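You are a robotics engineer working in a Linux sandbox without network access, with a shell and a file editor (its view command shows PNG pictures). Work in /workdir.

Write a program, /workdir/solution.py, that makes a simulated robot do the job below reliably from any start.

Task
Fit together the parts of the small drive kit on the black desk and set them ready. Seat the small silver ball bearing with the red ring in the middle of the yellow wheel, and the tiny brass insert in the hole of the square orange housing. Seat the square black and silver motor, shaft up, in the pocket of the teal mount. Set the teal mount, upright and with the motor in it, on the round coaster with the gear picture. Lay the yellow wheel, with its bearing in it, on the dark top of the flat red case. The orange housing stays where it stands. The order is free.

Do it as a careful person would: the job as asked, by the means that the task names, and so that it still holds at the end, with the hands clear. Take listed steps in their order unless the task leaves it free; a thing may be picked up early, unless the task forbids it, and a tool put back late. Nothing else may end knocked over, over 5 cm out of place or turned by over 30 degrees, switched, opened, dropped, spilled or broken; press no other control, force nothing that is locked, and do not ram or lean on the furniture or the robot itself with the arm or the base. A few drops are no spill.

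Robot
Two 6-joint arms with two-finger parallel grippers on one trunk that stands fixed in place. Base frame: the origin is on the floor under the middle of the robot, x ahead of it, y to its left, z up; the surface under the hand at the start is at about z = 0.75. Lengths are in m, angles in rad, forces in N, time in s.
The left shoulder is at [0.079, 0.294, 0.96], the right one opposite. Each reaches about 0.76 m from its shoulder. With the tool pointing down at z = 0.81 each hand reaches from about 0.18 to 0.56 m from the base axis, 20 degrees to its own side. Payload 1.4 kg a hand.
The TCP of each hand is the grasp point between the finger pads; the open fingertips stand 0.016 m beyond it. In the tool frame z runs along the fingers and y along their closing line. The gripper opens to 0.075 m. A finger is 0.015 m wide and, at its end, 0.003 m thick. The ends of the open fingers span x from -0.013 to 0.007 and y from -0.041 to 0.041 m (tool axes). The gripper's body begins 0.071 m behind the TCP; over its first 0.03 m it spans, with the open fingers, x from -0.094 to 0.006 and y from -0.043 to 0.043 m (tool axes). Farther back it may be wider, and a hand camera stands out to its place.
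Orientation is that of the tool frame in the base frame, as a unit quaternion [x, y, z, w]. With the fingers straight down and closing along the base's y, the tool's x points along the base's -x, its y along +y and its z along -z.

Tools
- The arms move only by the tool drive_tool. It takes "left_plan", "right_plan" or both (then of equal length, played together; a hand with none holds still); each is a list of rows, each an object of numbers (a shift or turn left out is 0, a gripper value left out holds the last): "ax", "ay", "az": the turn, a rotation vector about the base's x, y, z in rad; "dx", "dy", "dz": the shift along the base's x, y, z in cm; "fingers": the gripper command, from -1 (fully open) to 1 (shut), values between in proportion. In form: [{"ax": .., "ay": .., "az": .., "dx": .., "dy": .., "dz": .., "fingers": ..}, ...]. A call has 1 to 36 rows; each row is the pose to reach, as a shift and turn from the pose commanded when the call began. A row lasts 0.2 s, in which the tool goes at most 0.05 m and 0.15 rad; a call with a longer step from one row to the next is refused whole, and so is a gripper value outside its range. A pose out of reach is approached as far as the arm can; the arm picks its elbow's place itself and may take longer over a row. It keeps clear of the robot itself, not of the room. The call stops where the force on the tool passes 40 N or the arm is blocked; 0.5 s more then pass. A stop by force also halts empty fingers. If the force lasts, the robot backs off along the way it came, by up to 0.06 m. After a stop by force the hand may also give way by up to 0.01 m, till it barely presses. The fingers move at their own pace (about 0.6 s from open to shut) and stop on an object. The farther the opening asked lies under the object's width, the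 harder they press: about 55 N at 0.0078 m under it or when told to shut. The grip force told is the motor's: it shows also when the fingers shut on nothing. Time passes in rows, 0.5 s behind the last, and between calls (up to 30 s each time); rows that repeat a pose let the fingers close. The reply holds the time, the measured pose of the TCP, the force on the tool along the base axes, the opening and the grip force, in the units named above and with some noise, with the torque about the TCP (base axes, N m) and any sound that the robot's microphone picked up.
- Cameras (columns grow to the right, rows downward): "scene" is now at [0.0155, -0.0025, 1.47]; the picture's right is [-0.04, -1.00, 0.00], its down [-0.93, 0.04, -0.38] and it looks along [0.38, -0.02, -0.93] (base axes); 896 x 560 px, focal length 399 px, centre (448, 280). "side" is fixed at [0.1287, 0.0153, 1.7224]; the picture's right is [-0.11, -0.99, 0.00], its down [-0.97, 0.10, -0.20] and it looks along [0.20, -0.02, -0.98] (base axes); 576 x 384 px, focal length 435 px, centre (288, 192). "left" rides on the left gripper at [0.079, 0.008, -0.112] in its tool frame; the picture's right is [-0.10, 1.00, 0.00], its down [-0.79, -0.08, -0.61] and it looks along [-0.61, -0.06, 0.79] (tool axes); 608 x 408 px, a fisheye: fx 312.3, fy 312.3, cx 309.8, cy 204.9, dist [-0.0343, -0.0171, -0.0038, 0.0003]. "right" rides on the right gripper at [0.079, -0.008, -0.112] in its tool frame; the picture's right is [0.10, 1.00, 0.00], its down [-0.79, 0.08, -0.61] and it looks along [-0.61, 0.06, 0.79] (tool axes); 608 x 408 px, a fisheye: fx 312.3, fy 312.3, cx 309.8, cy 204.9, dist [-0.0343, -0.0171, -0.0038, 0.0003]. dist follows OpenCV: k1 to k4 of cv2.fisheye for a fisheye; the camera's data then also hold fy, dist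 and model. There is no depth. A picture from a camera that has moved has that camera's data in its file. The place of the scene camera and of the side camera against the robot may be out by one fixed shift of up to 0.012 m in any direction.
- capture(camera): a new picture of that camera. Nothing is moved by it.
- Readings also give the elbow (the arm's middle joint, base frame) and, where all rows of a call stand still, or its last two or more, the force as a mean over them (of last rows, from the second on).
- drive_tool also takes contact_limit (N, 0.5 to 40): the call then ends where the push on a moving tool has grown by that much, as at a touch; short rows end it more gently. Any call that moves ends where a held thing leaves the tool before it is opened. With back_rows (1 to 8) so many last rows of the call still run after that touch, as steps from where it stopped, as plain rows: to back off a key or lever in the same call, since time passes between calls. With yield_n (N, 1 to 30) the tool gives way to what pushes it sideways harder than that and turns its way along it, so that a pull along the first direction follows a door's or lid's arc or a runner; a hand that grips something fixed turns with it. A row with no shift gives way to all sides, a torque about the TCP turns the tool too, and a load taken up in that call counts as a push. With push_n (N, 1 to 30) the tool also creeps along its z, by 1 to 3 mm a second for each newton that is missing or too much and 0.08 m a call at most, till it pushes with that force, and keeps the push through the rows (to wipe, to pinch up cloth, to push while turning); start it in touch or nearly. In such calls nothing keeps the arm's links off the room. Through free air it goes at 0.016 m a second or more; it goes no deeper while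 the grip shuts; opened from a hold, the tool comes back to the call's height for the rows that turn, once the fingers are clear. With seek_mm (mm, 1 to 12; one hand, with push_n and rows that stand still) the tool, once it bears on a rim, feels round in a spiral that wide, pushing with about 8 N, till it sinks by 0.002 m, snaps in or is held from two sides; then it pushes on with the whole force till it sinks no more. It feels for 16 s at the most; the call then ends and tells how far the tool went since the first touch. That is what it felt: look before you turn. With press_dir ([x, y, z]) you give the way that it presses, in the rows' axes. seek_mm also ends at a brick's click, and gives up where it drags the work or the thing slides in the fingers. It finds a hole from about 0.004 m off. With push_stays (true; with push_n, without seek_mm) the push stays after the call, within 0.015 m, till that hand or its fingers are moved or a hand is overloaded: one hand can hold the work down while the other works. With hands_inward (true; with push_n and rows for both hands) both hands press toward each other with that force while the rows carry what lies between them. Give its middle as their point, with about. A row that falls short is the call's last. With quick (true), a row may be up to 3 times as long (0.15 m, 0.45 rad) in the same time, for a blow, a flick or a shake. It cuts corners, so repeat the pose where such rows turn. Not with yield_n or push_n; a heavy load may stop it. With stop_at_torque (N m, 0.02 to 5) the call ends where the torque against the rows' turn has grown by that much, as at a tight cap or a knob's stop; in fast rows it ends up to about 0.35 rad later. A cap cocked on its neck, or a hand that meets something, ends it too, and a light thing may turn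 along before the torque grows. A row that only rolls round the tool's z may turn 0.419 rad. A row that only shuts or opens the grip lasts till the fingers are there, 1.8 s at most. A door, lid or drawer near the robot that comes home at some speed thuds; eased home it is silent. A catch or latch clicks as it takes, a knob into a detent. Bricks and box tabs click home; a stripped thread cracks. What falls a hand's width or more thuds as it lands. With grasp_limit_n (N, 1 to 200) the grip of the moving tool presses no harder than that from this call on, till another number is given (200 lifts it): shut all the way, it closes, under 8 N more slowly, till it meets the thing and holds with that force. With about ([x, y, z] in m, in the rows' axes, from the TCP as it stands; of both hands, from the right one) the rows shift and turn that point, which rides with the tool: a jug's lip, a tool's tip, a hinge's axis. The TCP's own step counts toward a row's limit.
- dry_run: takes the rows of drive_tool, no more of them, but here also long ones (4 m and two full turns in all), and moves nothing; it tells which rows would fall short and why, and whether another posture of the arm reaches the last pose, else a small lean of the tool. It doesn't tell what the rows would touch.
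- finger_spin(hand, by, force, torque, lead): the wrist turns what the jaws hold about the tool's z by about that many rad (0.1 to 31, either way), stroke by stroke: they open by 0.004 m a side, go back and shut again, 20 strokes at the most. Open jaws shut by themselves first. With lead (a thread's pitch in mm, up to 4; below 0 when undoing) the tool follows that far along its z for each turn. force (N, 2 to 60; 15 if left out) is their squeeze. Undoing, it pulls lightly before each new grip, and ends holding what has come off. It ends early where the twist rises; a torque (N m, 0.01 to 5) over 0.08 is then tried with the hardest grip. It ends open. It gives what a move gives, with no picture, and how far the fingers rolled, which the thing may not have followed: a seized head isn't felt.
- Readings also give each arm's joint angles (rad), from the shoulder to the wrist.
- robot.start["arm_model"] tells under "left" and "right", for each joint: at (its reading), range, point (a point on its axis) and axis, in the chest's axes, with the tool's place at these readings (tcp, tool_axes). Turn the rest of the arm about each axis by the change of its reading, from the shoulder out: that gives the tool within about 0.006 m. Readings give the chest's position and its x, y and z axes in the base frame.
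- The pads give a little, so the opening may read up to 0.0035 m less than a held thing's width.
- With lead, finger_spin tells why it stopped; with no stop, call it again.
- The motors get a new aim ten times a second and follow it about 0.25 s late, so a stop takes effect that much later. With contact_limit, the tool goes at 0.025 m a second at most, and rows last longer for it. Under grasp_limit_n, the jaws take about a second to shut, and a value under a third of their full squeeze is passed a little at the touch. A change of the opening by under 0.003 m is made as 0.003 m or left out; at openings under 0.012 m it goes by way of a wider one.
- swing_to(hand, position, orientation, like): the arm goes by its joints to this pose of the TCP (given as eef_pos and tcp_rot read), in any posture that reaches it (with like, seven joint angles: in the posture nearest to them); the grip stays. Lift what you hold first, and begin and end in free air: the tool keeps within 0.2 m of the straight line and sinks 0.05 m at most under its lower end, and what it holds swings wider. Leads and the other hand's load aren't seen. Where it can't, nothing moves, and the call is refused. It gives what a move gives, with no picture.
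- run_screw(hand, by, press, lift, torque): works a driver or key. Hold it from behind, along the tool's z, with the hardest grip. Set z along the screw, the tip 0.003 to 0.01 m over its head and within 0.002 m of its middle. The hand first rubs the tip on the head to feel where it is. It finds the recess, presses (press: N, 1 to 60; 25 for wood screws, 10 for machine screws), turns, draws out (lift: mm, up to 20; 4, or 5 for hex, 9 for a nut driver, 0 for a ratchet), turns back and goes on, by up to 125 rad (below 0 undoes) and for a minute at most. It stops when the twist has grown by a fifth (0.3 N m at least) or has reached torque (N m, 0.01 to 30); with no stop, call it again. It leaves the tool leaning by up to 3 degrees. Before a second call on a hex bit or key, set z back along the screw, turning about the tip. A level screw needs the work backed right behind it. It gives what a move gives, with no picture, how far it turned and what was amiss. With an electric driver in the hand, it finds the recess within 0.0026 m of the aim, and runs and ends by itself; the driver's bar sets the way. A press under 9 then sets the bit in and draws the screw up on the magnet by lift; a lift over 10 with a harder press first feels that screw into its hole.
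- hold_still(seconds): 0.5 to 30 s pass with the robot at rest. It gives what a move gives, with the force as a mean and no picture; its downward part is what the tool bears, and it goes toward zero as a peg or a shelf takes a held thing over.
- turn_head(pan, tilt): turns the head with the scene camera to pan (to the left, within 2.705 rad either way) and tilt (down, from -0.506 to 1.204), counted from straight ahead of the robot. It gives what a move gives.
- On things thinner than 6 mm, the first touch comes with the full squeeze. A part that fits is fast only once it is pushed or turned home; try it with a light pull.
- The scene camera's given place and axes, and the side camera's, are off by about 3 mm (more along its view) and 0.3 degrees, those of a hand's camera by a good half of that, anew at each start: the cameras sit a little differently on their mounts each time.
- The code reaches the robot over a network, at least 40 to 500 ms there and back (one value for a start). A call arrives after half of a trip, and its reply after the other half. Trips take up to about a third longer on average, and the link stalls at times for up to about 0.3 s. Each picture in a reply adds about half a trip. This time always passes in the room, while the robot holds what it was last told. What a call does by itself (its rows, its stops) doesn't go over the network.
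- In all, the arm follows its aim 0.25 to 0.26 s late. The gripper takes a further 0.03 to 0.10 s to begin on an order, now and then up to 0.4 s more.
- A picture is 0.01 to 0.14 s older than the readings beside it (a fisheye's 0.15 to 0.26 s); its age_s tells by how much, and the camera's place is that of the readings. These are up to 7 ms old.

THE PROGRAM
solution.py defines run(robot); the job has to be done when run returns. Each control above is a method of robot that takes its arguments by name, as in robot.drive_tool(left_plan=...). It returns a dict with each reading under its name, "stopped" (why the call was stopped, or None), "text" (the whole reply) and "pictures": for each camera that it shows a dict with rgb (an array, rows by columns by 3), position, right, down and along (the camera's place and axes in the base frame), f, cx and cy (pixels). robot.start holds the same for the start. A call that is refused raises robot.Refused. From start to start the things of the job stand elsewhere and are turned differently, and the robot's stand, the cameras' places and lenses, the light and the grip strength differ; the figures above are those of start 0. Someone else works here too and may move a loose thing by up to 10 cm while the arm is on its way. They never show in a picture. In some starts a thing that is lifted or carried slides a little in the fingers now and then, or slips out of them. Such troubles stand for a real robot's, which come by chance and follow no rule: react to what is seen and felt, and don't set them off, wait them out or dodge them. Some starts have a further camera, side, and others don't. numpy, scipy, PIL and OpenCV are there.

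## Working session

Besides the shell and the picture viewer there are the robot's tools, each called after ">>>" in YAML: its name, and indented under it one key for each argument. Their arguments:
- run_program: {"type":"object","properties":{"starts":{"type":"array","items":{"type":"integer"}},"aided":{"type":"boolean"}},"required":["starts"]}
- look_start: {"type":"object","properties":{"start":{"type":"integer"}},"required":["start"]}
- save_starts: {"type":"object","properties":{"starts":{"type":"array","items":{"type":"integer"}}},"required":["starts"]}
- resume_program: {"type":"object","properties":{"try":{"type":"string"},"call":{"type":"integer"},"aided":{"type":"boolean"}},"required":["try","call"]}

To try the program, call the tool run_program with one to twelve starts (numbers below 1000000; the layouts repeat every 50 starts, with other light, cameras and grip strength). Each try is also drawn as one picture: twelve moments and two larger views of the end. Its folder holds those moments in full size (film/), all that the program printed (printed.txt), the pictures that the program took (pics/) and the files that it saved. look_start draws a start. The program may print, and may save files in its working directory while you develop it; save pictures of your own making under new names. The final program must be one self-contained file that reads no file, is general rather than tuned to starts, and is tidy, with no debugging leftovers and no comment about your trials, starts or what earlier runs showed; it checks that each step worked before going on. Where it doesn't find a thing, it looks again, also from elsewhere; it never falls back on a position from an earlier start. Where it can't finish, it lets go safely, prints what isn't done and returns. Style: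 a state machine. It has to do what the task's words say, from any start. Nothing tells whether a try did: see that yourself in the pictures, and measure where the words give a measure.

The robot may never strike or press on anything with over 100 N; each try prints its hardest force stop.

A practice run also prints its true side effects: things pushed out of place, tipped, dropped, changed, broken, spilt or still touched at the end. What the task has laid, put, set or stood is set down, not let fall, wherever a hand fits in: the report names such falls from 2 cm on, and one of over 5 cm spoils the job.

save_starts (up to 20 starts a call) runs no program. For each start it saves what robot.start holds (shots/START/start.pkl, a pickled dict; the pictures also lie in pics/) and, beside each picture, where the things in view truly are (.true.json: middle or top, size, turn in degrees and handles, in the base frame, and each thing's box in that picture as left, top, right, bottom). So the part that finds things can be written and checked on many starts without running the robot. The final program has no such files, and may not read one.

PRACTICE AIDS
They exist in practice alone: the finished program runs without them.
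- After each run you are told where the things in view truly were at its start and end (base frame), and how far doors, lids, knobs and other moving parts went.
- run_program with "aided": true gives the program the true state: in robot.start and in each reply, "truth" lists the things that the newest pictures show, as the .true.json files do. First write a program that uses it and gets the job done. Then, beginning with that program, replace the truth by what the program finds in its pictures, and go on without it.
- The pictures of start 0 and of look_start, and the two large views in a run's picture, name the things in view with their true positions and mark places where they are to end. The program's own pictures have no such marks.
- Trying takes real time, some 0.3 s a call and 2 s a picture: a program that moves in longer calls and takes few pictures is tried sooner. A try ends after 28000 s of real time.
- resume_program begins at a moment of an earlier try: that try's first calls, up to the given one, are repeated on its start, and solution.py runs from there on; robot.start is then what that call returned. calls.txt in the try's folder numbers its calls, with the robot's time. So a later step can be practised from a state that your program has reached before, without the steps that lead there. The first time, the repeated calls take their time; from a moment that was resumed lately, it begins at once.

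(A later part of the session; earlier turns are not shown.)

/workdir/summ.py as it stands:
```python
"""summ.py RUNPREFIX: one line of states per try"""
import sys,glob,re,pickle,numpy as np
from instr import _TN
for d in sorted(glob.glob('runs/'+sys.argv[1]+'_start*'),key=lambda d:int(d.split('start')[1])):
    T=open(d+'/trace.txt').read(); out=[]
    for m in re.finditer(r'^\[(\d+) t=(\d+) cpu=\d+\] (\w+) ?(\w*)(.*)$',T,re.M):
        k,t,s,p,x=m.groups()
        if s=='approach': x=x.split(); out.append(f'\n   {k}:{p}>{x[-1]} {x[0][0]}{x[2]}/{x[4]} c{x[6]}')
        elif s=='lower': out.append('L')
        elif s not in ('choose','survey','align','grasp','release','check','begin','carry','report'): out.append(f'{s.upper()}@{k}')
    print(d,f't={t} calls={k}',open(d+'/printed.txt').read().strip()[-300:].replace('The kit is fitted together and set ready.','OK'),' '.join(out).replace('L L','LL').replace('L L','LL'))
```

>>> run_program:
  starts: [12,13,14,15,16,17,18,19,20,21,22,23]
  aided: true

```text
start 12: the program ran to its end; ended at 339 s after 182 calls; force stops 0; side effects: none; picture: runs/017_start12/film.png
truly, at the start (base frame, m): ball bearing middle [0.452, -0.093, 0.753], turned 7.0 degrees; idler wheel middle [0.355, 0.058, 0.758], turned 167.0 degrees; threaded insert middle [0.44, 0.08, 0.754], turned -152.0 degrees; sensor housing middle [0.408, -0.025, 0.762], turned 27.0 degrees; stepper motor middle [0.362, -0.116, 0.78], turned 92.0 degrees; motor mount middle [0.443, -0.178, 0.762], turned 81.0 degrees; coaster middle [0.55, -0.12, 0.754], turned 0.0 degrees; memory card case middle [0.556, 0.028, 0.76], turned 156.0 degrees; moon lamp middle [0.735, -0.235, 0.893], turned -60.0 degrees; mouse mat middle [0.482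, 0.32, 0.751], turned -48.0 degrees; marker pen middle [0.728, -0.057, 0.835], turned 0.0 degrees; marker pen middle [0.728, -0.023, 0.845], turned 0.0 degrees
truly, at the end (base frame, m): ball bearing middle [0.561, 0.027, 0.786], turned 26.0 degrees; idler wheel middle [0.562, 0.027, 0.778], turned -148.0 degrees; threaded insert middle [0.408, -0.023, 0.774], turned 118.0 degrees; sensor housing middle [0.408, -0.025, 0.762], turned 27.0 degrees; stepper motor middle [0.553, -0.119, 0.793], turned 0.0 degrees; motor mount middle [0.553, -0.118, 0.77], turned 0.0 degrees; coaster middle [0.55, -0.12, 0.754], turned 0.0 degrees; memory card case middle [0.557, 0.028, 0.76], turned 156.0 degrees; keyboard enter key middle [0.292, 0.608, 0.772], slid to -0.0 (shut 0.0, open 0.002); keyboard escape key middle [0.318, 0.638, 0.772], slid to -0.0 (shut 0.0, open 0.002); keyboard middle [0.222, 0.66, 0.762], turned -41.0 degrees; keyboard space key middle [0.15, 0.669, 0.772], slid to -0.0 (shut 0.0, open 0.002); mouse mat middle [0.482, 0.32, 0.751], turned -48.0 degrees; computer mouse middle [0.52, 0.36, 0.771], turned -40.0 degrees; wide monitor power button middle [0.647, 0.471, 0.924], slid to -0.0 (shut 0.0, open 0.002); small printer print head middle [0.56, -0.605, 0.778], slid to 0.0 (shut -0.135, open 0.005)
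truly, parts that move: keyboard enter key slides from 0 (shut) to 2 (open) mm: -0 at the start, -0 to -0 on the way, -0 at the end; keyboard escape key slides from 0 (shut) to 2 (open) mm: -0 at the start, -0 to -0 on the way, -0 at the end; wide monitor power button slides from 0 (shut) to 2 (open) mm: -0 at the start, -0 to -0 on the way, -0 at the end; small printer print head slides from -135 (shut) to 5 (open) mm: 0 at the start, 0 to 0 on the way, 0 at the end; small printer arm slides from -112 (shut) to 80 (open) mm: -0.3 at the start, -0.3 to -0.3 on the way, -0.3 at the end; keyboard space key slides from 0 (shut) to 2 (open) mm: -0 at the start, -0 to -0 on the way, -0 at the end; upright monitor power button slides from 0 (shut) to 2 (open) mm: -0 at the start, -0 to -0 on the way, -0 at the end; moon lamp power button slides from 0 (shut) to 2 (open) mm: -0 at the start, -0 to -0 on the way, -0 at the end
The kit is fitted together and set ready.

start 13: the program ran to its end; ended at 487 s after 285 calls; force stops 0; side effects: none; picture: runs/017_start13/film.png
truly, at the start (base frame, m): ball bearing middle [0.325, 0.197, 0.753], turned 15.0 degrees; idler wheel middle [0.37, 0.127, 0.758], turned 138.0 degrees; threaded insert middle [0.451, 0.17, 0.754], turned 180.0 degrees; sensor housing middle [0.275, 0.125, 0.762], turned -27.0 degrees; stepper motor middle [0.272, -0.175, 0.78], turned 122.0 degrees; motor mount middle [0.274, 0.009, 0.762], turned 115.0 degrees; coaster middle [0.433, 0.011, 0.754], turned 58.0 degrees; memory card case middle [0.537, 0.193, 0.76], turned 172.0 degrees; mouse mat middle [0.432, 0.47, 0.751], turned -48.0 degrees; computer mouse middle [0.47, 0.51, 0.771], turned -40.0 degrees; moon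 lamp middle [0.685, -0.085, 0.893], turned -60.0 degrees; marker pen middle [0.678, 0.127, 0.845], turned 0.0 degrees; marker pen middle [0.678, 0.093, 0.835], turned 0.0 degrees
truly, at the end (base frame, m): ball bearing middle [0.541, 0.195, 0.786], turned 30.0 degrees; idler wheel middle [0.541, 0.195, 0.778], turned 139.0 degrees; threaded insert middle [0.278, 0.126, 0.774], turned 121.0 degrees; sensor housing middle [0.277, 0.127, 0.762], turned -27.0 degrees; stepper motor middle [0.272, -0.175, 0.78], turned 122.0 degrees; motor mount middle [0.318, -0.068, 0.762], turned 120.0 degrees; coaster middle [0.433, 0.011, 0.754], turned 58.0 degrees; memory card case middle [0.538, 0.196, 0.76], turned 170.0 degrees; mouse mat middle [0.432, 0.47, 0.751], turned -48.0 degrees; computer mouse middle [0.47, 0.51, 0.771], turned -40.0 degrees; small printer print head middle [0.51, -0.455, 0.778], slid to 0.0 (shut -0.135, open 0.005); small printer arm middle [0.531, -0.46, 0.777], slid to -0.0003 (shut -0.112, open 0.08); wide monitor power button middle [0.597, 0.621, 0.924], slid to -0.0 (shut 0.0, open 0.002); round sign middle [0.45, -0.385, 0.626], turned -90.0 degrees; small printer bed middle [0.454, -0.385, 0.619], slid to -0.0 (shut -0.01, open 0.12); small printer start button middle [0.41, -0.498, 0.604], slid to -0.0 (shut 0.0, open 0.002)
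truly, parts that move: keyboard enter key slides from 0 (shut) to 2 (open) mm: -0 at the start, -0 to -0 on the way, -0 at the end; wide monitor power button slides from 0 (shut) to 2 (open) mm: -0 at the start, -0 to -0 on the way, -0 at the end; keyboard escape key slides from 0 (shut) to 2 (open) mm: -0 at the start, -0 to -0 on the way, -0 at the end; small printer print head slides from -135 (shut) to 5 (open) mm: 0 at the start, 0 to 0 on the way, 0 at the end; small printer arm slides from -112 (shut) to 80 (open) mm: -0.3 at the start, -0.3 to -0.3 on the way, -0.3 at the end; small printer bed slides from -10 (shut) to 120 (open) mm: -0 at the start, -0 to -0 on the way, -0 at the end; upright monitor power button slides from 0 (shut) to 2 (open) mm: -0 at the start, -0 to -0 on the way, -0 at the end; small printer start button slides from 0 (shut) to 2 (open) mm: -0 at the start, -0 to -0 on the way, -0 at the end
Not done: the motor is not in the mount.
Not done: the mount is not on the coaster.

start 14: the program ran to its end; ended at 275 s after 200 calls; force stops 0; side effects: none; picture: runs/017_start14/film.png
truly, at the start (base frame, m): ball bearing middle [0.463, 0.175, 0.753], turned -147.0 degrees; idler wheel middle [0.333, 0.028, 0.758], turned -41.0 degrees; threaded insert middle [0.383, 0.12, 0.754], turned 54.0 degrees; sensor housing middle [0.316, 0.143, 0.762], turned -87.0 degrees; stepper motor middle [0.342, -0.172, 0.78], turned -84.0 degrees; motor mount middle [0.435, -0.073, 0.762], turned 23.0 degrees; coaster middle [0.55, -0.02, 0.754], turned 0.0 degrees; memory card case middle [0.594, 0.134, 0.76], turned 59.0 degrees; keyboard enter key middle [0.292, 0.708, 0.772], slid to -0.0 (shut 0.0, open 0.002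); mouse mat middle [0.482, 0.42, 0.751], turned -48.0 degrees; computer mouse middle [0.52, 0.46, 0.771], turned -40.0 degrees; keyboard escape key middle [0.318, 0.738, 0.772], slid to -0.0 (shut 0.0, open 0.002); keyboard middle [0.222, 0.76, 0.762], turned -41.0 degrees; keyboard space key middle [0.15, 0.769, 0.772], slid to -0.0 (shut 0.0, open 0.002); wide monitor power button middle [0.647, 0.571, 0.924], slid to -0.0 (shut 0.0, open 0.002); moon lamp middle [0.735, -0.135, 0.893], turned -60.0 degrees
truly, at the end (base frame, m): ball bearing middle [0.597, 0.134, 0.786], turned -131.0 degrees; idler wheel middle [0.598, 0.134, 0.778], turned 4.0 degrees; threaded insert middle [0.316, 0.141, 0.774], turned 54.0 degrees; sensor housing middle [0.315, 0.141, 0.762], turned -87.0 degrees; stepper motor middle [0.549, -0.02, 0.793], turned -62.0 degrees; motor mount middle [0.551, -0.02, 0.77], turned 30.0 degrees; coaster middle [0.55, -0.02, 0.754], turned 0.0 degrees; memory card case middle [0.594, 0.134, 0.76], turned 59.0 degrees; mouse mat middle [0.482, 0.42, 0.751], turned -48.0 degrees; computer mouse middle [0.52, 0.46, 0.771], turned -40.0 degrees; keyboard enter key middle [0.292, 0.708, 0.772], slid to -0.0 (shut 0.0, open 0.002); small printer print head middle [0.56, -0.505, 0.778], slid to 0.0 (shut -0.135, open 0.005); keyboard escape key middle [0.318, 0.738, 0.772], slid to -0.0 (shut 0.0, open 0.002); small printer arm middle [0.581, -0.51, 0.777], slid to -0.0003 (shut -0.112, open 0.08); keyboard middle [0.222, 0.76, 0.762], turned -41.0 degrees; wide monitor power button middle [0.647, 0.571, 0.924], slid to -0.0 (shut 0.0, open 0.002)
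truly, parts that move: keyboard enter key slides from 0 (shut) to 2 (open) mm: -0 at the start, -0 to -0 on the way, -0 at the end; keyboard escape key slides from 0 (shut) to 2 (open) mm: -0 at the start, -0 to -0 on the way, -0 at the end; keyboard space key slides from 0 (shut) to 2 (open) mm: -0 at the start, -0 to -0 on the way, -0 at the end; wide monitor power button slides from 0 (shut) to 2 (open) mm: -0 at the start, -0 to -0 on the way, -0 at the end; small printer print head slides from -135 (shut) to 5 (open) mm: 0 at the start, 0 to 0 on the way, 0 at the end; small printer arm slides from -112 (shut) to 80 (open) mm: -0.3 at the start, -0.3 to -0.3 on the way, -0.3 at the end; upright monitor power button slides from 0 (shut) to 2 (open) mm: -0 at the start, -0 to -0 on the way, -0 at the end; moon lamp power button slides from 0 (shut) to 2 (open) mm: -0 at the start, -0 to -0 on the way, -0 at the end
The kit is fitted together and set ready.

start 15: the program ran to its end; ended at 506 s after 377 calls; force stops 0; side effects: bearing on the floor; bearing was dropped, not set down; picture: runs/017_start15/film.png
truly, at the start (base frame, m): ball bearing middle [0.486, 0.02, 0.753], turned -160.0 degrees; idler wheel middle [0.405, 0.08, 0.758], turned -109.0 degrees; threaded insert middle [0.508, 0.131, 0.754], turned 22.0 degrees; sensor housing middle [0.392, -0.014, 0.762], turned 73.0 degrees; stepper motor middle [0.485, -0.089, 0.78], turned -154.0 degrees; motor mount middle [0.474, -0.216, 0.762], turned 65.0 degrees; coaster middle [0.6, -0.07, 0.754], turned 0.0 degrees; memory card case middle [0.643, 0.081, 0.76], turned -8.0 degrees; mouse mat middle [0.532, 0.37, 0.751], turned -48.0 degrees; computer mouse middle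 [0.57, 0.41, 0.771], turned -40.0 degrees
truly, at the end (base frame, m): ball bearing middle [0.231, 0.059, 0.003], turned -93.0 degrees; idler wheel middle [0.402, 0.083, 0.758], turned -108.0 degrees; threaded insert middle [0.392, -0.015, 0.774], turned 37.0 degrees; sensor housing middle [0.392, -0.014, 0.762], turned 73.0 degrees; stepper motor middle [0.603, -0.067, 0.793], turned -150.0 degrees; motor mount middle [0.602, -0.069, 0.77], turned 29.0 degrees; coaster middle [0.6, -0.07, 0.754], turned 0.0 degrees; memory card case middle [0.643, 0.081, 0.76], turned -8.0 degrees; keyboard enter key middle [0.342, 0.658, 0.772], slid to -0.0 (shut 0.0, open 0.002); mouse mat middle [0.532, 0.37, 0.751], turned -48.0 degrees; keyboard middle [0.272, 0.71, 0.762], turned -41.0 degrees; keyboard space key middle [0.2, 0.719, 0.772], slid to -0.0 (shut 0.0, open 0.002); computer mouse middle [0.57, 0.41, 0.771], turned -40.0 degrees; small printer print head middle [0.61, -0.555, 0.778], slid to 0.0 (shut -0.135, open 0.005)
truly, parts that move: keyboard enter key slides from 0 (shut) to 2 (open) mm: -0 at the start, -0 to -0 on the way, -0 at the end; keyboard escape key slides from 0 (shut) to 2 (open) mm: -0 at the start, -0 to -0 on the way, -0 at the end; keyboard space key slides from 0 (shut) to 2 (open) mm: -0 at the start, -0 to -0 on the way, -0 at the end; keyboard shift key slides from 0 (shut) to 2 (open) mm: -0 at the start, -0 to -0 on the way, -0 at the end; small printer print head slides from -135 (shut) to 5 (open) mm: 0 at the start, 0 to 0 on the way, 0 at the end; upright monitor power button slides from 0 (shut) to 2 (open) mm: -0 at the start, -0 to -0 on the way, -0 at the end; moon lamp power button slides from 0 (shut) to 2 (open) mm: -0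 at the start, -0 to -0 on the way, -0 at the end; wide monitor power button slides from 0 (shut) to 2 (open) mm: -0 at the start, -0 to -0 on the way, -0 at the end
Not done: the bearing is not in the wheel.
Not done: the wheel is not on the case.

start 16: the program ran to its end; ended at 363 s after 208 calls; force stops 0; side effects: none; picture: runs/017_start16/film.png
truly, at the start (base frame, m): ball bearing middle [0.376, 0.058, 0.753], turned -18.0 degrees; idler wheel middle [0.317, 0.154, 0.758], turned -176.0 degrees; threaded insert middle [0.387, 0.185, 0.754], turned -8.0 degrees; sensor housing middle [0.299, 0.058, 0.762], turned -114.0 degrees; stepper motor middle [0.26, -0.186, 0.78], turned 118.0 degrees; motor mount middle [0.353, -0.043, 0.762], turned 52.0 degrees; coaster middle [0.5, -0.02, 0.754], turned 0.0 degrees; memory card case middle [0.544, 0.143, 0.76], turned -154.0 degrees; mouse mat middle [0.432, 0.42, 0.751], turned -48.0 degrees; computer mouse middle [0.47, 0.46, 0.771], turned -40.0 degrees; moon lamp middle [0.685, -0.135, 0.893], turned -60.0 degrees; marker pen middle [0.678, 0.077, 0.845], turned 0.0 degrees; marker pen middle [0.678, 0.043, 0.835], turned 0.0 degrees; marker pen middle [0.712, 0.077, 0.85], turned 0.0 degrees; pen cup middle [0.695, 0.06, 0.802], turned 0.0 degrees; marker pen middle [0.712, 0.043, 0.84], turned 0.0 degrees
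truly, at the end (base frame, m): ball bearing middle [0.55, 0.143, 0.786], turned 36.0 degrees; idler wheel middle [0.549, 0.143, 0.778], turned -123.0 degrees; threaded insert middle [0.299, 0.058, 0.774], turned -39.0 degrees; sensor housing middle [0.3, 0.059, 0.762], turned -114.0 degrees; stepper motor middle [0.502, -0.019, 0.793], turned -122.0 degrees; motor mount middle [0.502, -0.02, 0.77], turned 60.0 degrees; coaster middle [0.5, -0.02, 0.754], turned 0.0 degrees; memory card case middle [0.544, 0.143, 0.76], turned -154.0 degrees; mouse mat middle [0.432, 0.42, 0.751], turned -48.0 degrees; computer mouse middle [0.47, 0.46, 0.771], turned -40.0 degrees; small printer print head middle [0.51, -0.505, 0.778], slid to 0.0 (shut -0.135, open 0.005); small printer arm middle [0.531, -0.51, 0.777], slid to -0.0003 (shut -0.112, open 0.08); keyboard enter key middle [0.242, 0.708, 0.772], slid to -0.0 (shut 0.0, open 0.002); keyboard escape key middle [0.268, 0.738, 0.772], slid to -0.0 (shut 0.0, open 0.002); wide monitor power button middle [0.597, 0.571, 0.924], slid to -0.0 (shut 0.0, open 0.002); round sign middle [0.45, -0.435, 0.626], turned -90.0 degrees
truly, parts that move: wide monitor power button slides from 0 (shut) to 2 (open) mm: -0 at the start, -0 to -0 on the way, -0 at the end; small printer print head slides from -135 (shut) to 5 (open) mm: 0 at the start, 0 to 0 on the way, 0 at the end; small printer arm slides from -112 (shut) to 80 (open) mm: -0.3 at the start, -0.3 to -0.3 on the way, -0.3 at the end; small printer bed slides from -10 (shut) to 120 (open) mm: -0 at the start, -0 to -0 on the way, -0 at the end; keyboard enter key slides from 0 (shut) to 2 (open) mm: -0 at the start, -0 to -0 on the way, -0 at the end; keyboard escape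 key slides from 0 (shut) to 2 (open) mm: -0 at the start, -0 to -0 on the way, -0 at the end; upright monitor power button slides from 0 (shut) to 2 (open) mm: -0 at the start, -0 to -0 on the way, -0 at the end; moon lamp power button slides from 0 (shut) to 2 (open) mm: -0 at the start, -0 to -0 on the way, -0 at the end
The kit is fitted together and set ready.

start 17: the program ran to its end; ended at 233 s after 173 calls; force stops 0; side effects: none; picture: runs/017_start17/film.png
truly, at the start (base frame, m): ball bearing middle [0.387, 0.235, 0.753], turned -123.0 degrees; idler wheel middle [0.323, 0.187, 0.758], turned 9.0 degrees; threaded insert middle [0.371, 0.186, 0.754], turned -73.0 degrees; sensor housing middle [0.304, 0.093, 0.762], turned -78.0 degrees; stepper motor middle [0.363, -0.163, 0.78], turned -161.0 degrees; motor mount middle [0.286, -0.003, 0.762], turned -40.0 degrees; coaster middle [0.45, -0.008, 0.754], turned 104.0 degrees; memory card case middle [0.529, 0.184, 0.76], turned 146.0 degrees; mouse mat middle [0.432, 0.47, 0.751], turned -48.0 degrees; computer mouse middle [0.47, 0.51, 0.771], turned -40.0 degrees; marker pen middle [0.678, 0.127, 0.845], turned 0.0 degrees; marker pen middle [0.678, 0.093, 0.835], turned 0.0 degrees; marker pen middle [0.712, 0.127, 0.85], turned 0.0 degrees; moon lamp middle [0.685, -0.085, 0.893], turned -60.0 degrees; pen cup middle [0.695, 0.11, 0.802], turned 0.0 degrees; upright monitor power button middle [0.72, 0.258, 0.809], slid to -0.0 (shut 0.0, open 0.002)
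truly, at the end (base frame, m): ball bearing middle [0.531, 0.183, 0.786], turned -93.0 degrees; idler wheel middle [0.532, 0.184, 0.778], turned 55.0 degrees; threaded insert middle [0.303, 0.092, 0.774], turned -88.0 degrees; sensor housing middle [0.303, 0.092, 0.762], turned -78.0 degrees; stepper motor middle [0.449, -0.008, 0.793], turned 150.0 degrees; motor mount middle [0.451, -0.008, 0.77], turned -120.0 degrees; coaster middle [0.45, -0.008, 0.754], turned 104.0 degrees; memory card case middle [0.529, 0.184, 0.76], turned 146.0 degrees; mouse mat middle [0.432, 0.47, 0.751], turned -48.0 degrees; computer mouse middle [0.47, 0.51, 0.771], turned -40.0 degrees; small printer print head middle [0.51, -0.455, 0.778], slid to 0.0 (shut -0.135, open 0.005); small printer arm middle [0.531, -0.46, 0.777], slid to -0.0003 (shut -0.112, open 0.08); wide monitor power button middle [0.597, 0.621, 0.924], slid to -0.0 (shut 0.0, open 0.002); round sign middle [0.45, -0.385, 0.626], turned -90.0 degrees; small printer start button middle [0.41, -0.498, 0.604], slid to -0.0 (shut 0.0, open 0.002); small printer bed middle [0.454, -0.385, 0.619], slid to -0.0 (shut -0.01, open 0.12)
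truly, parts that move: upright monitor power button slides from 0 (shut) to 2 (open) mm: -0 at the start, -0 to -0 on the way, -0 at the end; wide monitor power button slides from 0 (shut) to 2 (open) mm: -0 at the start, -0 to -0 on the way, -0 at the end; small printer print head slides from -135 (shut) to 5 (open) mm: 0 at the start, 0 to 0 on the way, 0 at the end; small printer arm slides from -112 (shut) to 80 (open) mm: -0.3 at the start, -0.3 to -0.3 on the way, -0.3 at the end; small printer start button slides from 0 (shut) to 2 (open) mm: -0 at the start, -0 to -0 on the way, -0 at the end; small printer bed slides from -10 (shut) to 120 (open) mm: -0 at the start, -0 to -0 on the way, -0 at the end; moon lamp power button slides from 0 (shut) to 2 (open) mm: -0 at the start, -0 to -0 on the way, -0 at the end; small printer stop button slides from 0 (shut) to 2 (open) mm: -0 at the start, -0 to -0 on the way, -0 at the end
The kit is fitted together and set ready.

start 18: the program ran to its end; ended at 405 s after 275 calls; force stops 0; side effects: none; picture: runs/017_start18/film.png
truly, at the start (base frame, m): ball bearing middle [0.535, 0.143, 0.753], turned -76.0 degrees; idler wheel middle [0.449, 0.169, 0.758], turned -72.0 degrees; sensor housing middle [0.413, 0.083, 0.762], turned -121.0 degrees; stepper motor middle [0.484, -0.177, 0.78], turned -24.0 degrees; motor mount middle [0.395, -0.02, 0.762], turned 177.0 degrees; coaster middle [0.521, -0.027, 0.754], turned -109.0 degrees; memory card case middle [0.63, 0.12, 0.76], turned 0.0 degrees; mouse mat middle [0.532, 0.42, 0.751], turned -48.0 degrees
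truly, at the end (base frame, m): ball bearing middle [0.635, 0.119, 0.786], turned -90.0 degrees; idler wheel middle [0.634, 0.119, 0.778], turned -71.0 degrees; threaded insert middle [0.422, 0.078, 0.774], turned -77.0 degrees; sensor housing middle [0.421, 0.079, 0.762], turned -124.0 degrees; stepper motor middle [0.525, -0.028, 0.793], turned 30.0 degrees; motor mount middle [0.524, -0.028, 0.77], turned -150.0 degrees; coaster middle [0.521, -0.027, 0.754], turned -109.0 degrees; memory card case middle [0.63, 0.12, 0.76], turned 0.0 degrees; mouse mat middle [0.532, 0.42, 0.751], turned -48.0 degrees; keyboard enter key middle [0.342, 0.708, 0.772], slid to -0.0 (shut 0.0, open 0.002); computer mouse middle [0.57, 0.46, 0.771], turned -40.0 degrees; keyboard escape key middle [0.368, 0.738, 0.772], slid to -0.0 (shut 0.0, open 0.002); keyboard middle [0.272, 0.76, 0.762], turned -41.0 degrees; small printer print head middle [0.61, -0.505, 0.778], slid to 0.0 (shut -0.135, open 0.005); small printer arm middle [0.631, -0.51, 0.777], slid to -0.0003 (shut -0.112, open 0.08)
truly, parts that move: keyboard enter key slides from 0 (shut) to 2 (open) mm: -0 at the start, -0 to -0 on the way, -0 at the end; keyboard escape key slides from 0 (shut) to 2 (open) mm: -0 at the start, -0 to -0 on the way, -0 at the end; keyboard space key slides from 0 (shut) to 2 (open) mm: -0 at the start, -0 to -0 on the way, -0 at the end; small printer print head slides from -135 (shut) to 5 (open) mm: 0 at the start, 0 to 0 on the way, 0 at the end; small printer arm slides from -112 (shut) to 80 (open) mm: -0.3 at the start, -0.3 to -0.3 on the way, -0.3 at the end; moon lamp power button slides from 0 (shut) to 2 (open) mm: -0 at the start, -0 to -0 on the way, -0 at the end; upright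 monitor power button slides from 0 (shut) to 2 (open) mm: -0 at the start, -0 to -0 on the way, -0 at the end; small printer bed slides from -10 (shut) to 120 (open) mm: -0 at the start, -0 to -0 on the way, -0 at the end
The kit is fitted together and set ready.

start 19: the program ran to its end; ended at 270 s after 184 calls; force stops 0; side effects: none; picture: runs/017_start19/film.png
truly, at the start (base frame, m): ball bearing middle [0.518, 0.058, 0.753], turned -34.0 degrees; idler wheel middle [0.382, 0.12, 0.758], turned -172.0 degrees; threaded insert middle [0.457, -0.024, 0.754], turned -48.0 degrees; sensor housing middle [0.375, 0.004, 0.762], turned 26.0 degrees; stepper motor middle [0.499, -0.111, 0.78], turned 154.0 degrees; motor mount middle [0.391, -0.167, 0.762], turned 83.0 degrees; coaster middle [0.6, -0.07, 0.754], turned 0.0 degrees; memory card case middle [0.644, 0.077, 0.76], turned -86.0 degrees; keyboard enter key middle [0.342, 0.658, 0.772], slid to -0.0 (shut 0.0, open 0.002); keyboard escape key middle [0.368, 0.688, 0.772], slid to -0.0 (shut 0.0, open 0.002); keyboard middle [0.272, 0.71, 0.762], turned -41.0 degrees; keyboard space key middle [0.2, 0.719, 0.772], slid to -0.0 (shut 0.0, open 0.002); mouse mat middle [0.532, 0.37, 0.751], turned -48.0 degrees; computer mouse middle [0.57, 0.41, 0.771], turned -40.0 degrees; keyboard shift key middle [0.133, 0.778, 0.772], slid to -0.0 (shut 0.0, open 0.002); moon lamp power button middle [0.738, -0.212, 0.806], slid to -0.0 (shut 0.0, open 0.002)
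truly, at the end (base frame, m): ball bearing middle [0.649, 0.075, 0.786], turned -107.0 degrees; idler wheel middle [0.649, 0.076, 0.778], turned -141.0 degrees; threaded insert middle [0.375, 0.004, 0.774], turned 25.0 degrees; sensor housing middle [0.377, 0.003, 0.762], turned 26.0 degrees; stepper motor middle [0.602, -0.068, 0.793], turned 105.0 degrees; motor mount middle [0.603, -0.068, 0.77], turned 15.0 degrees; coaster middle [0.602, -0.069, 0.754], turned 0.0 degrees; memory card case middle [0.644, 0.077, 0.76], turned -86.0 degrees; keyboard enter key middle [0.342, 0.658, 0.772], slid to -0.0 (shut 0.0, open 0.002); keyboard escape key middle [0.368, 0.688, 0.772], slid to -0.0 (shut 0.0, open 0.002); mouse mat middle [0.532, 0.37, 0.751], turned -48.0 degrees; keyboard middle [0.272, 0.71, 0.762], turned -41.0 degrees; keyboard space key middle [0.2, 0.719, 0.772], slid to -0.0 (shut 0.0, open 0.002); computer mouse middle [0.57, 0.41, 0.771], turned -40.0 degrees; keyboard shift key middle [0.133, 0.778, 0.772], slid to -0.0 (shut 0.0, open 0.002); small printer print head middle [0.61, -0.555, 0.778], slid to 0.0 (shut -0.135, open 0.005)
truly, parts that move: keyboard enter key slides from 0 (shut) to 2 (open) mm: -0 at the start, -0 to -0 on the way, -0 at the end; keyboard escape key slides from 0 (shut) to 2 (open) mm: -0 at the start, -0 to -0 on the way, -0 at the end; keyboard space key slides from 0 (shut) to 2 (open) mm: -0 at the start, -0 to -0 on the way, -0 at the end; keyboard shift key slides from 0 (shut) to 2 (open) mm: -0 at the start, -0 to -0 on the way, -0 at the end; moon lamp power button slides from 0 (shut) to 2 (open) mm: -0 at the start, -0 to -0 on the way, -0 at the end; small printer print head slides from -135 (shut)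 to 5 (open) mm: 0 at the start, 0 to 0 on the way, 0 at the end; upright monitor power button slides from 0 (shut) to 2 (open) mm: -0 at the start, -0 to -0 on the way, -0 at the end; small printer bed slides from -10 (shut) to 120 (open) mm: -0 at the start, -0 to -0 on the way, -0 at the end
The kit is fitted together and set ready.

start 20: the program ran to its end; ended at 425 s after 329 calls; force stops 0; side effects: none; picture: runs/017_start20/film.png
truly, at the start (base frame, m): ball bearing middle [0.557, 0.108, 0.753], turned -84.0 degrees; idler wheel middle [0.442, 0.203, 0.758], turned -83.0 degrees; threaded insert middle [0.486, 0.045, 0.754], turned 165.0 degrees; sensor housing middle [0.367, 0.126, 0.762], turned -166.0 degrees; stepper motor middle [0.486, -0.068, 0.78], turned 50.0 degrees; motor mount middle [0.387, -0.046, 0.762], turned 126.0 degrees; coaster middle [0.6, 0.03, 0.754], turned 0.0 degrees; memory card case middle [0.57, 0.197, 0.76], turned 177.0 degrees; mouse mat middle [0.532, 0.47, 0.751], turned -48.0 degrees; computer mouse middle [0.57, 0.51, 0.771], turned -40.0 degrees
truly, at the end (base frame, m): ball bearing middle [0.571, 0.199, 0.786], turned 66.0 degrees; idler wheel middle [0.571, 0.198, 0.778], turned 160.0 degrees; threaded insert middle [0.366, 0.126, 0.774], turned 73.0 degrees; sensor housing middle [0.367, 0.126, 0.762], turned -166.0 degrees; stepper motor middle [0.602, 0.03, 0.793], turned 165.0 degrees; motor mount middle [0.603, 0.029, 0.77], turned 165.0 degrees; coaster middle [0.6, 0.03, 0.754], turned 0.0 degrees; memory card case middle [0.57, 0.197, 0.76], turned 177.0 degrees; mouse mat middle [0.532, 0.47, 0.751], turned -48.0 degrees; computer mouse middle [0.57, 0.51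, 0.771], turned -40.0 degrees; keyboard enter key middle [0.342, 0.758, 0.772], slid to -0.0 (shut 0.0, open 0.002); small printer print head middle [0.61, -0.455, 0.778], slid to 0.0 (shut -0.135, open 0.005); keyboard escape key middle [0.368, 0.788, 0.772], slid to -0.0 (shut 0.0, open 0.002); small printer arm middle [0.631, -0.46, 0.777], slid to -0.0003 (shut -0.112, open 0.08)
truly, parts that move: keyboard enter key slides from 0 (shut) to 2 (open) mm: -0 at the start, -0 to -0 on the way, -0 at the end; keyboard escape key slides from 0 (shut) to 2 (open) mm: -0 at the start, -0 to -0 on the way, -0 at the end; small printer print head slides from -135 (shut) to 5 (open) mm: 0 at the start, 0 to 0 on the way, 0 at the end; small printer arm slides from -112 (shut) to 80 (open) mm: -0.3 at the start, -0.3 to -0.3 on the way, -0.3 at the end; moon lamp power button slides from 0 (shut) to 2 (open) mm: -0 at the start, -0 to -0 on the way, -0 at the end; upright monitor power button slides from 0 (shut) to 2 (open) mm: -0 at the start, -0 to -0 on the way, -0 at the end; small printer bed slides from -10 (shut) to 120 (open) mm: -0 at the start, -0 to -0 on the way, -0 at the end
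The kit is fitted together and set ready.

start 21: the program ran to its end; ended at 217 s after 147 calls; force stops 0; side effects: none; picture: runs/017_start21/film.png
truly, at the start (base frame, m): ball bearing middle [0.571, 0.138, 0.753], turned -71.0 degrees; idler wheel middle [0.366, 0.09, 0.758], turned 42.0 degrees; threaded insert middle [0.43, 0.137, 0.754], turned 128.0 degrees; sensor housing middle [0.42, -0.007, 0.762], turned 70.0 degrees; stepper motor middle [0.46, -0.106, 0.78], turned -155.0 degrees; motor mount middle [0.328, -0.084, 0.762], turned -109.0 degrees; coaster middle [0.55, -0.07, 0.754], turned 0.0 degrees; memory card case middle [0.573, 0.061, 0.76], turned -167.0 degrees; keyboard enter key middle [0.292, 0.658, 0.772], slid to -0.0 (shut 0.0, open 0.002); keyboard escape key middle [0.318, 0.688, 0.772], slid to -0.0 (shut 0.0, open 0.002); keyboard middle [0.222, 0.71, 0.762], turned -41.0 degrees; mouse mat middle [0.482, 0.37, 0.751], turned -48.0 degrees; computer mouse middle [0.52, 0.41, 0.771], turned -40.0 degrees; keyboard space key middle [0.15, 0.719, 0.772], slid to -0.0 (shut 0.0, open 0.002); wide monitor power button middle [0.647, 0.521, 0.924], slid to -0.0 (shut 0.0, open 0.002); keyboard shift key middle [0.083, 0.778, 0.772], slid to -0.0 (shut 0.0, open 0.002)
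truly, at the end (base frame, m): ball bearing middle [0.653, 0.154, 0.753], turned -66.0 degrees; idler wheel middle [0.342, 0.016, 0.758], turned 41.0 degrees; sensor housing middle [0.42, -0.007, 0.762], turned 70.0 degrees; stepper motor middle [0.549, -0.069, 0.793], turned 179.0 degrees; motor mount middle [0.551, -0.069, 0.77], turned 180.0 degrees; coaster middle [0.55, -0.07, 0.754], turned 0.0 degrees; memory card case middle [0.573, 0.061, 0.76], turned -167.0 degrees; mouse mat middle [0.482, 0.37, 0.751], turned -48.0 degrees; keyboard enter key middle [0.292, 0.658, 0.772], slid to -0.0 (shut 0.0, open 0.002); computer mouse middle [0.52, 0.41, 0.771], turned -40.0 degrees; keyboard escape key middle [0.318, 0.688, 0.772], slid to -0.0 (shut 0.0, open 0.002); keyboard middle [0.222, 0.71, 0.762], turned -41.0 degrees; small printer print head middle [0.56, -0.555, 0.778], slid to 0.0 (shut -0.135, open 0.005); wide monitor power button middle [0.647, 0.521, 0.924], slid to -0.0 (shut 0.0, open 0.002); small printer arm middle [0.581, -0.56, 0.777], slid to -0.0003 (shut -0.112, open 0.08); round sign middle [0.5, -0.485, 0.626], turned -90.0 degrees
truly, parts that move: keyboard enter key slides from 0 (shut) to 2 (open) mm: -0 at the start, -0 to -0 on the way, -0 at the end; keyboard escape key slides from 0 (shut) to 2 (open) mm: -0 at the start, -0 to -0 on the way, -0 at the end; keyboard space key slides from 0 (shut) to 2 (open) mm: -0 at the start, -0 to -0 on the way, -0 at the end; wide monitor power button slides from 0 (shut) to 2 (open) mm: -0 at the start, -0 to -0 on the way, -0 at the end; keyboard shift key slides from 0 (shut) to 2 (open) mm: -0 at the start, -0 to -0 on the way, -0 at the end; small printer print head slides from -135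 (shut) to 5 (open) mm: 0 at the start, 0 to 0 on the way, 0 at the end; upright monitor power button slides from 0 (shut) to 2 (open) mm: -0 at the start, -0 to -0 on the way, -0 at the end; moon lamp power button slides from 0 (shut) to 2 (open) mm: -0 at the start, -0 to -0 on the way, -0 at the end
Not done: the bearing is not in the wheel.
Not done: the wheel is not on the case.

start 22: the program ran to its end; ended at 299 s after 188 calls; force stops 0; side effects: none; picture: runs/017_start22/film.png
truly, at the start (base frame, m): ball bearing middle [0.52, -0.008, 0.753], turned -59.0 degrees; idler wheel middle [0.487, 0.106, 0.758], turned -175.0 degrees; threaded insert middle [0.488, 0.044, 0.754], turned -89.0 degrees; sensor housing middle [0.399, 0.047, 0.762], turned 95.0 degrees; stepper motor middle [0.398, -0.227, 0.78], turned 54.0 degrees; motor mount middle [0.378, -0.113, 0.762], turned 73.0 degrees; coaster middle [0.6, -0.07, 0.754], turned 0.0 degrees; memory card case middle [0.62, 0.058, 0.76], turned -168.0 degrees; mouse mat middle [0.532, 0.37, 0.751], turned -48.0 degrees; computer mouse middle [0.57, 0.41, 0.771], turned -40.0 degrees
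truly, at the end (base frame, m): ball bearing middle [0.626, 0.056, 0.786], turned -13.0 degrees; idler wheel middle [0.626, 0.056, 0.778], turned -144.0 degrees; threaded insert middle [0.4, 0.047, 0.774], turned -13.0 degrees; sensor housing middle [0.399, 0.047, 0.762], turned 96.0 degrees; stepper motor middle [0.603, -0.07, 0.793], turned 15.0 degrees; motor mount middle [0.602, -0.069, 0.77], turned 15.0 degrees; coaster middle [0.6, -0.07, 0.754], turned 0.0 degrees; memory card case middle [0.62, 0.058, 0.76], turned -168.0 degrees; keyboard enter key middle [0.342, 0.658, 0.772], slid to -0.0 (shut 0.0, open 0.002); keyboard escape key middle [0.368, 0.688, 0.772], slid to -0.0 (shut 0.0, open 0.002); mouse mat middle [0.532, 0.37, 0.751], turned -48.0 degrees; keyboard middle [0.272, 0.71, 0.762], turned -41.0 degrees; keyboard space key middle [0.2, 0.719, 0.772], slid to -0.0 (shut 0.0, open 0.002); computer mouse middle [0.57, 0.41, 0.771], turned -40.0 degrees; small printer print head middle [0.61, -0.555, 0.778], slid to 0.0 (shut -0.135, open 0.005); keyboard shift key middle [0.133, 0.778, 0.772], slid to -0.0 (shut 0.0, open 0.002)
truly, parts that move: keyboard enter key slides from 0 (shut) to 2 (open) mm: -0 at the start, -0 to -0 on the way, -0 at the end; keyboard escape key slides from 0 (shut) to 2 (open) mm: -0 at the start, -0 to -0 on the way, -0 at the end; small printer print head slides from -135 (shut) to 5 (open) mm: 0 at the start, 0 to 0 on the way, 0 at the end; keyboard space key slides from 0 (shut) to 2 (open) mm: -0 at the start, -0 to -0 on the way, -0 at the end; moon lamp power button slides from 0 (shut) to 2 (open) mm: -0 at the start, -0 to -0 on the way, -0 at the end; upright monitor power button slides from 0 (shut) to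 2 (open) mm: -0 at the start, -0 to -0 on the way, -0 at the end; small printer bed slides from -10 (shut) to 120 (open) mm: -0 at the start, -0 to -0 on the way, -0 at the end; keyboard shift key slides from 0 (shut) to 2 (open) mm: -0 at the start, -0 to -0 on the way, -0 at the end
The kit is fitted together and set ready.

start 23: the program ran to its end; ended at 259 s after 178 calls; force stops 0; side effects: none; picture: runs/017_start23/film.png
truly, at the start (base frame, m): ball bearing middle [0.441, 0.108, 0.753], turned 158.0 degrees; idler wheel middle [0.345, 0.112, 0.758], turned -30.0 degrees; threaded insert middle [0.47, 0.05, 0.754], turned 49.0 degrees; sensor housing middle [0.345, 0.023, 0.762], turned 170.0 degrees; stepper motor middle [0.398, -0.151, 0.78], turned -78.0 degrees; motor mount middle [0.373, -0.071, 0.762], turned 160.0 degrees; coaster middle [0.55, -0.07, 0.754], turned 0.0 degrees; memory card case middle [0.568, 0.061, 0.76], turned 138.0 degrees; mouse mat middle [0.482, 0.37, 0.751], turned -48.0 degrees; computer mouse middle [0.52, 0.41, 0.771], turned -40.0 degrees; moon lamp middle [0.735, -0.185, 0.893], turned -60.0 degrees; marker pen middle [0.728, -0.007, 0.835], turned 0.0 degrees
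truly, at the end (base frame, m): ball bearing middle [0.571, 0.06, 0.786], turned -157.0 degrees; idler wheel middle [0.571, 0.059, 0.778], turned 17.0 degrees; threaded insert middle [0.343, 0.02, 0.774], turned 93.0 degrees; sensor housing middle [0.343, 0.021, 0.762], turned 170.0 degrees; stepper motor middle [0.551, -0.068, 0.793], turned -90.0 degrees; motor mount middle [0.551, -0.07, 0.77], turned 180.0 degrees; coaster middle [0.55, -0.07, 0.754], turned 0.0 degrees; memory card case middle [0.568, 0.061, 0.76], turned 139.0 degrees; mouse mat middle [0.482, 0.37, 0.751], turned -48.0 degrees; keyboard enter key middle [0.292, 0.658, 0.772], slid to -0.0 (shut 0.0, open 0.002); computer mouse middle [0.52, 0.41, 0.771], turned -40.0 degrees; keyboard escape key middle [0.318, 0.688, 0.772], slid to -0.0 (shut 0.0, open 0.002); keyboard middle [0.222, 0.71, 0.762], turned -41.0 degrees; small printer print head middle [0.56, -0.555, 0.778], slid to 0.0 (shut -0.135, open 0.005); small printer arm middle [0.581, -0.56, 0.777], slid to -0.0003 (shut -0.112, open 0.08); wide monitor power button middle [0.647, 0.521, 0.924], slid to -0.0 (shut 0.0, open 0.002)
truly, parts that move: keyboard enter key slides from 0 (shut) to 2 (open) mm: -0 at the start, -0 to -0 on the way, -0 at the end; keyboard escape key slides from 0 (shut) to 2 (open) mm: -0 at the start, -0 to -0 on the way, -0 at the end; keyboard space key slides from 0 (shut) to 2 (open) mm: -0 at the start, -0 to -0 on the way, -0 at the end; wide monitor power button slides from 0 (shut) to 2 (open) mm: -0 at the start, -0 to -0 on the way, -0 at the end; small printer print head slides from -135 (shut) to 5 (open) mm: 0 at the start, 0 to 0 on the way, 0 at the end; small printer arm slides from -112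 (shut) to 80 (open) mm: -0.3 at the start, -0.3 to -0.3 on the way, -0.3 at the end; moon lamp power button slides from 0 (shut) to 2 (open) mm: -0 at the start, -0 to -0 on the way, -0 at the end; small printer bed slides from -10 (shut) to 120 (open) mm: -0 at the start, -0 to -0 on the way, -0 at the end
The kit is fitted together and set ready.
```

```bash
cd /workdir && cp -r src src_016 && export OMP_NUM_THREADS=1 OPENBLAS_NUM_THREADS=1 && timeout 100 python summ.py 017 | cut -c1-260
```

```text
runs/017_start12 t=338 calls=182 OK 
   4:insert>housing l0/-30 c0.23 L 
   40:bearing>wheel r0/30 c0.22 LL 
   81:motor>mount r0/1 c0.22 L 
   116:wheel>case l34/-45 c0.77 L 
   149:mount>coaster r34/81 c0.92 L
runs/017_start13 t=486 calls=285 Not done: the motor is not in the mount.
Not done: the mount is not on the coaster. LOOK_AROUND@4 
   6:insert>housing l0/15 c0.69 LL 
   46:bearing>wheel l0/-30 c0.17 LLLLLLLLLLLL PUT_DOWN@168 L 
   185:bearing>wheel l0/-15 c0.17 L 
   222:wheel>case l34/0 c0.77 L 
   254:mount>None l0/295 c0.25 L
runs/017_start14 t=275 calls=200 OK 
   4:insert>housing l0/-30 c0.15 L 
   36:bearing>wheel l0/-15 c0.17 L 
   70:motor>mount r0/6 c0.21 L 
   108:wheel>case l34/-45 c0.76 L 
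   140:mount>coaster r25/23 c0.69 RECOVER@155 SEEK@155 
   169:mount>coaster r25/22 c0.69 L
runs/017_start15 t=506 calls=377 Not done: the bearing is not in the wheel.
Not done: the wheel is not on the case. 
   4:insert>housing l0/-75 c0.23 LL 
   45:bearing>wheel l0/-120 c0.29 LLLLLLLLLLLL PUT_DOWN@174 L SEEK@194 LOOK_AROUND@201 LOOK_AROUND@228 
   254:motor>mount r0/296 c0.32 LLOOK_AROUND@294 
   320:mount>coaster r30/66 c0.84 LLOOK_AROUND@351
runs/017_start16 t=363 calls=208 OK 
   4:insert>housing l0/-15 c0.15 L 
   39:bearing>wheel l0/-30 c0.17 L 
   74:motor>mount r0/298 c0.29 L 
   110:wheel>case l34/-45 c0.80 L 
   143:mount>coaster r20/51 c0.60 RECOVER@160 SEEK@160 
   174:mount>coaster r15/45 c0.60 L
runs/017_start17 t=233 calls=173 OK 
   4:insert>housing l0/-30 c0.15 L 
   39:bearing>wheel l0/-15 c0.17 L 
   73:motor>mount r0/19 c0.20 L 
   110:wheel>case l34/-45 c0.76 L 
   143:mount>coaster l0/320 c0.34 L
runs/017_start18 t=405 calls=275 OK 
   4:insert>housing l38/0 c0.99 L 
   54:insert>housing l0/-30 c0.86 SEEK_HOST@84 L 
   103:bearing>wheel l8/0 c0.35 LLL 
   153:motor>mount r0/335 c0.25 LLL 
   208:wheel>case l34/0 c0.76 L 
   240:mount>coaster r20/-3 c0.63 L
runs/017_start19 t=270 calls=184 OK 
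   4:insert>housing r0/-30 c0.21 L 
   40:bearing>wheel l0/75 c0.33 L 
   78:motor>mount r0/334 c0.27 L 
   122:wheel>case l38/-45 c0.84 L 
   154:mount>coaster r30/83 c0.85 L
runs/017_start20 t=425 calls=329 OK 
   4:insert>housing l0/60 c0.26 L 
   43:bearing>wheel l-10/90 c0.53 LLLLLLLLLLLL PUT_DOWN@168 L 
   188:bearing>wheel l0/0 c0.17 L 
   224:motor>mount r0/320 c0.32 L 
   264:wheel>case l-10/0 c0.51 L 
   294:mount>coaster l38/306 c0.92 L
runs/017_start21 t=217 calls=147 Not done: the bearing is not in the wheel.
Not done: the wheel is not on the case. 
   4:insert>housing l0/-30 c0.19 L 
   41:bearing>wheel l30/0 c0.71 SEEK@46 
   53:motor>mount r0/25 c0.22 L 
   90:mount>coaster r25/72 c0.71 L 
   119:wheel>None l0/-45 c0.16 L
runs/017_start22 t=299 calls=188 OK 
   4:insert>housing l0/-120 c0.26 L 
   38:bearing>wheel l20/-45 c0.56 LL 
   86:motor>mount r0/54 c0.25 L 
   123:wheel>case l38/-45 c0.83 L 
   157:mount>coaster r30/73 c0.81 L
runs/017_start23 t=259 calls=178 OK 
   4:insert>housing l0/-90 c0.21 L 
   44:bearing>wheel l0/-30 c0.17 L 
   78:motor>mount r0/103 c0.29 L 
   113:wheel>case l34/-45 c0.77 L 
   149:mount>coaster r25/340 c0.75 L
```

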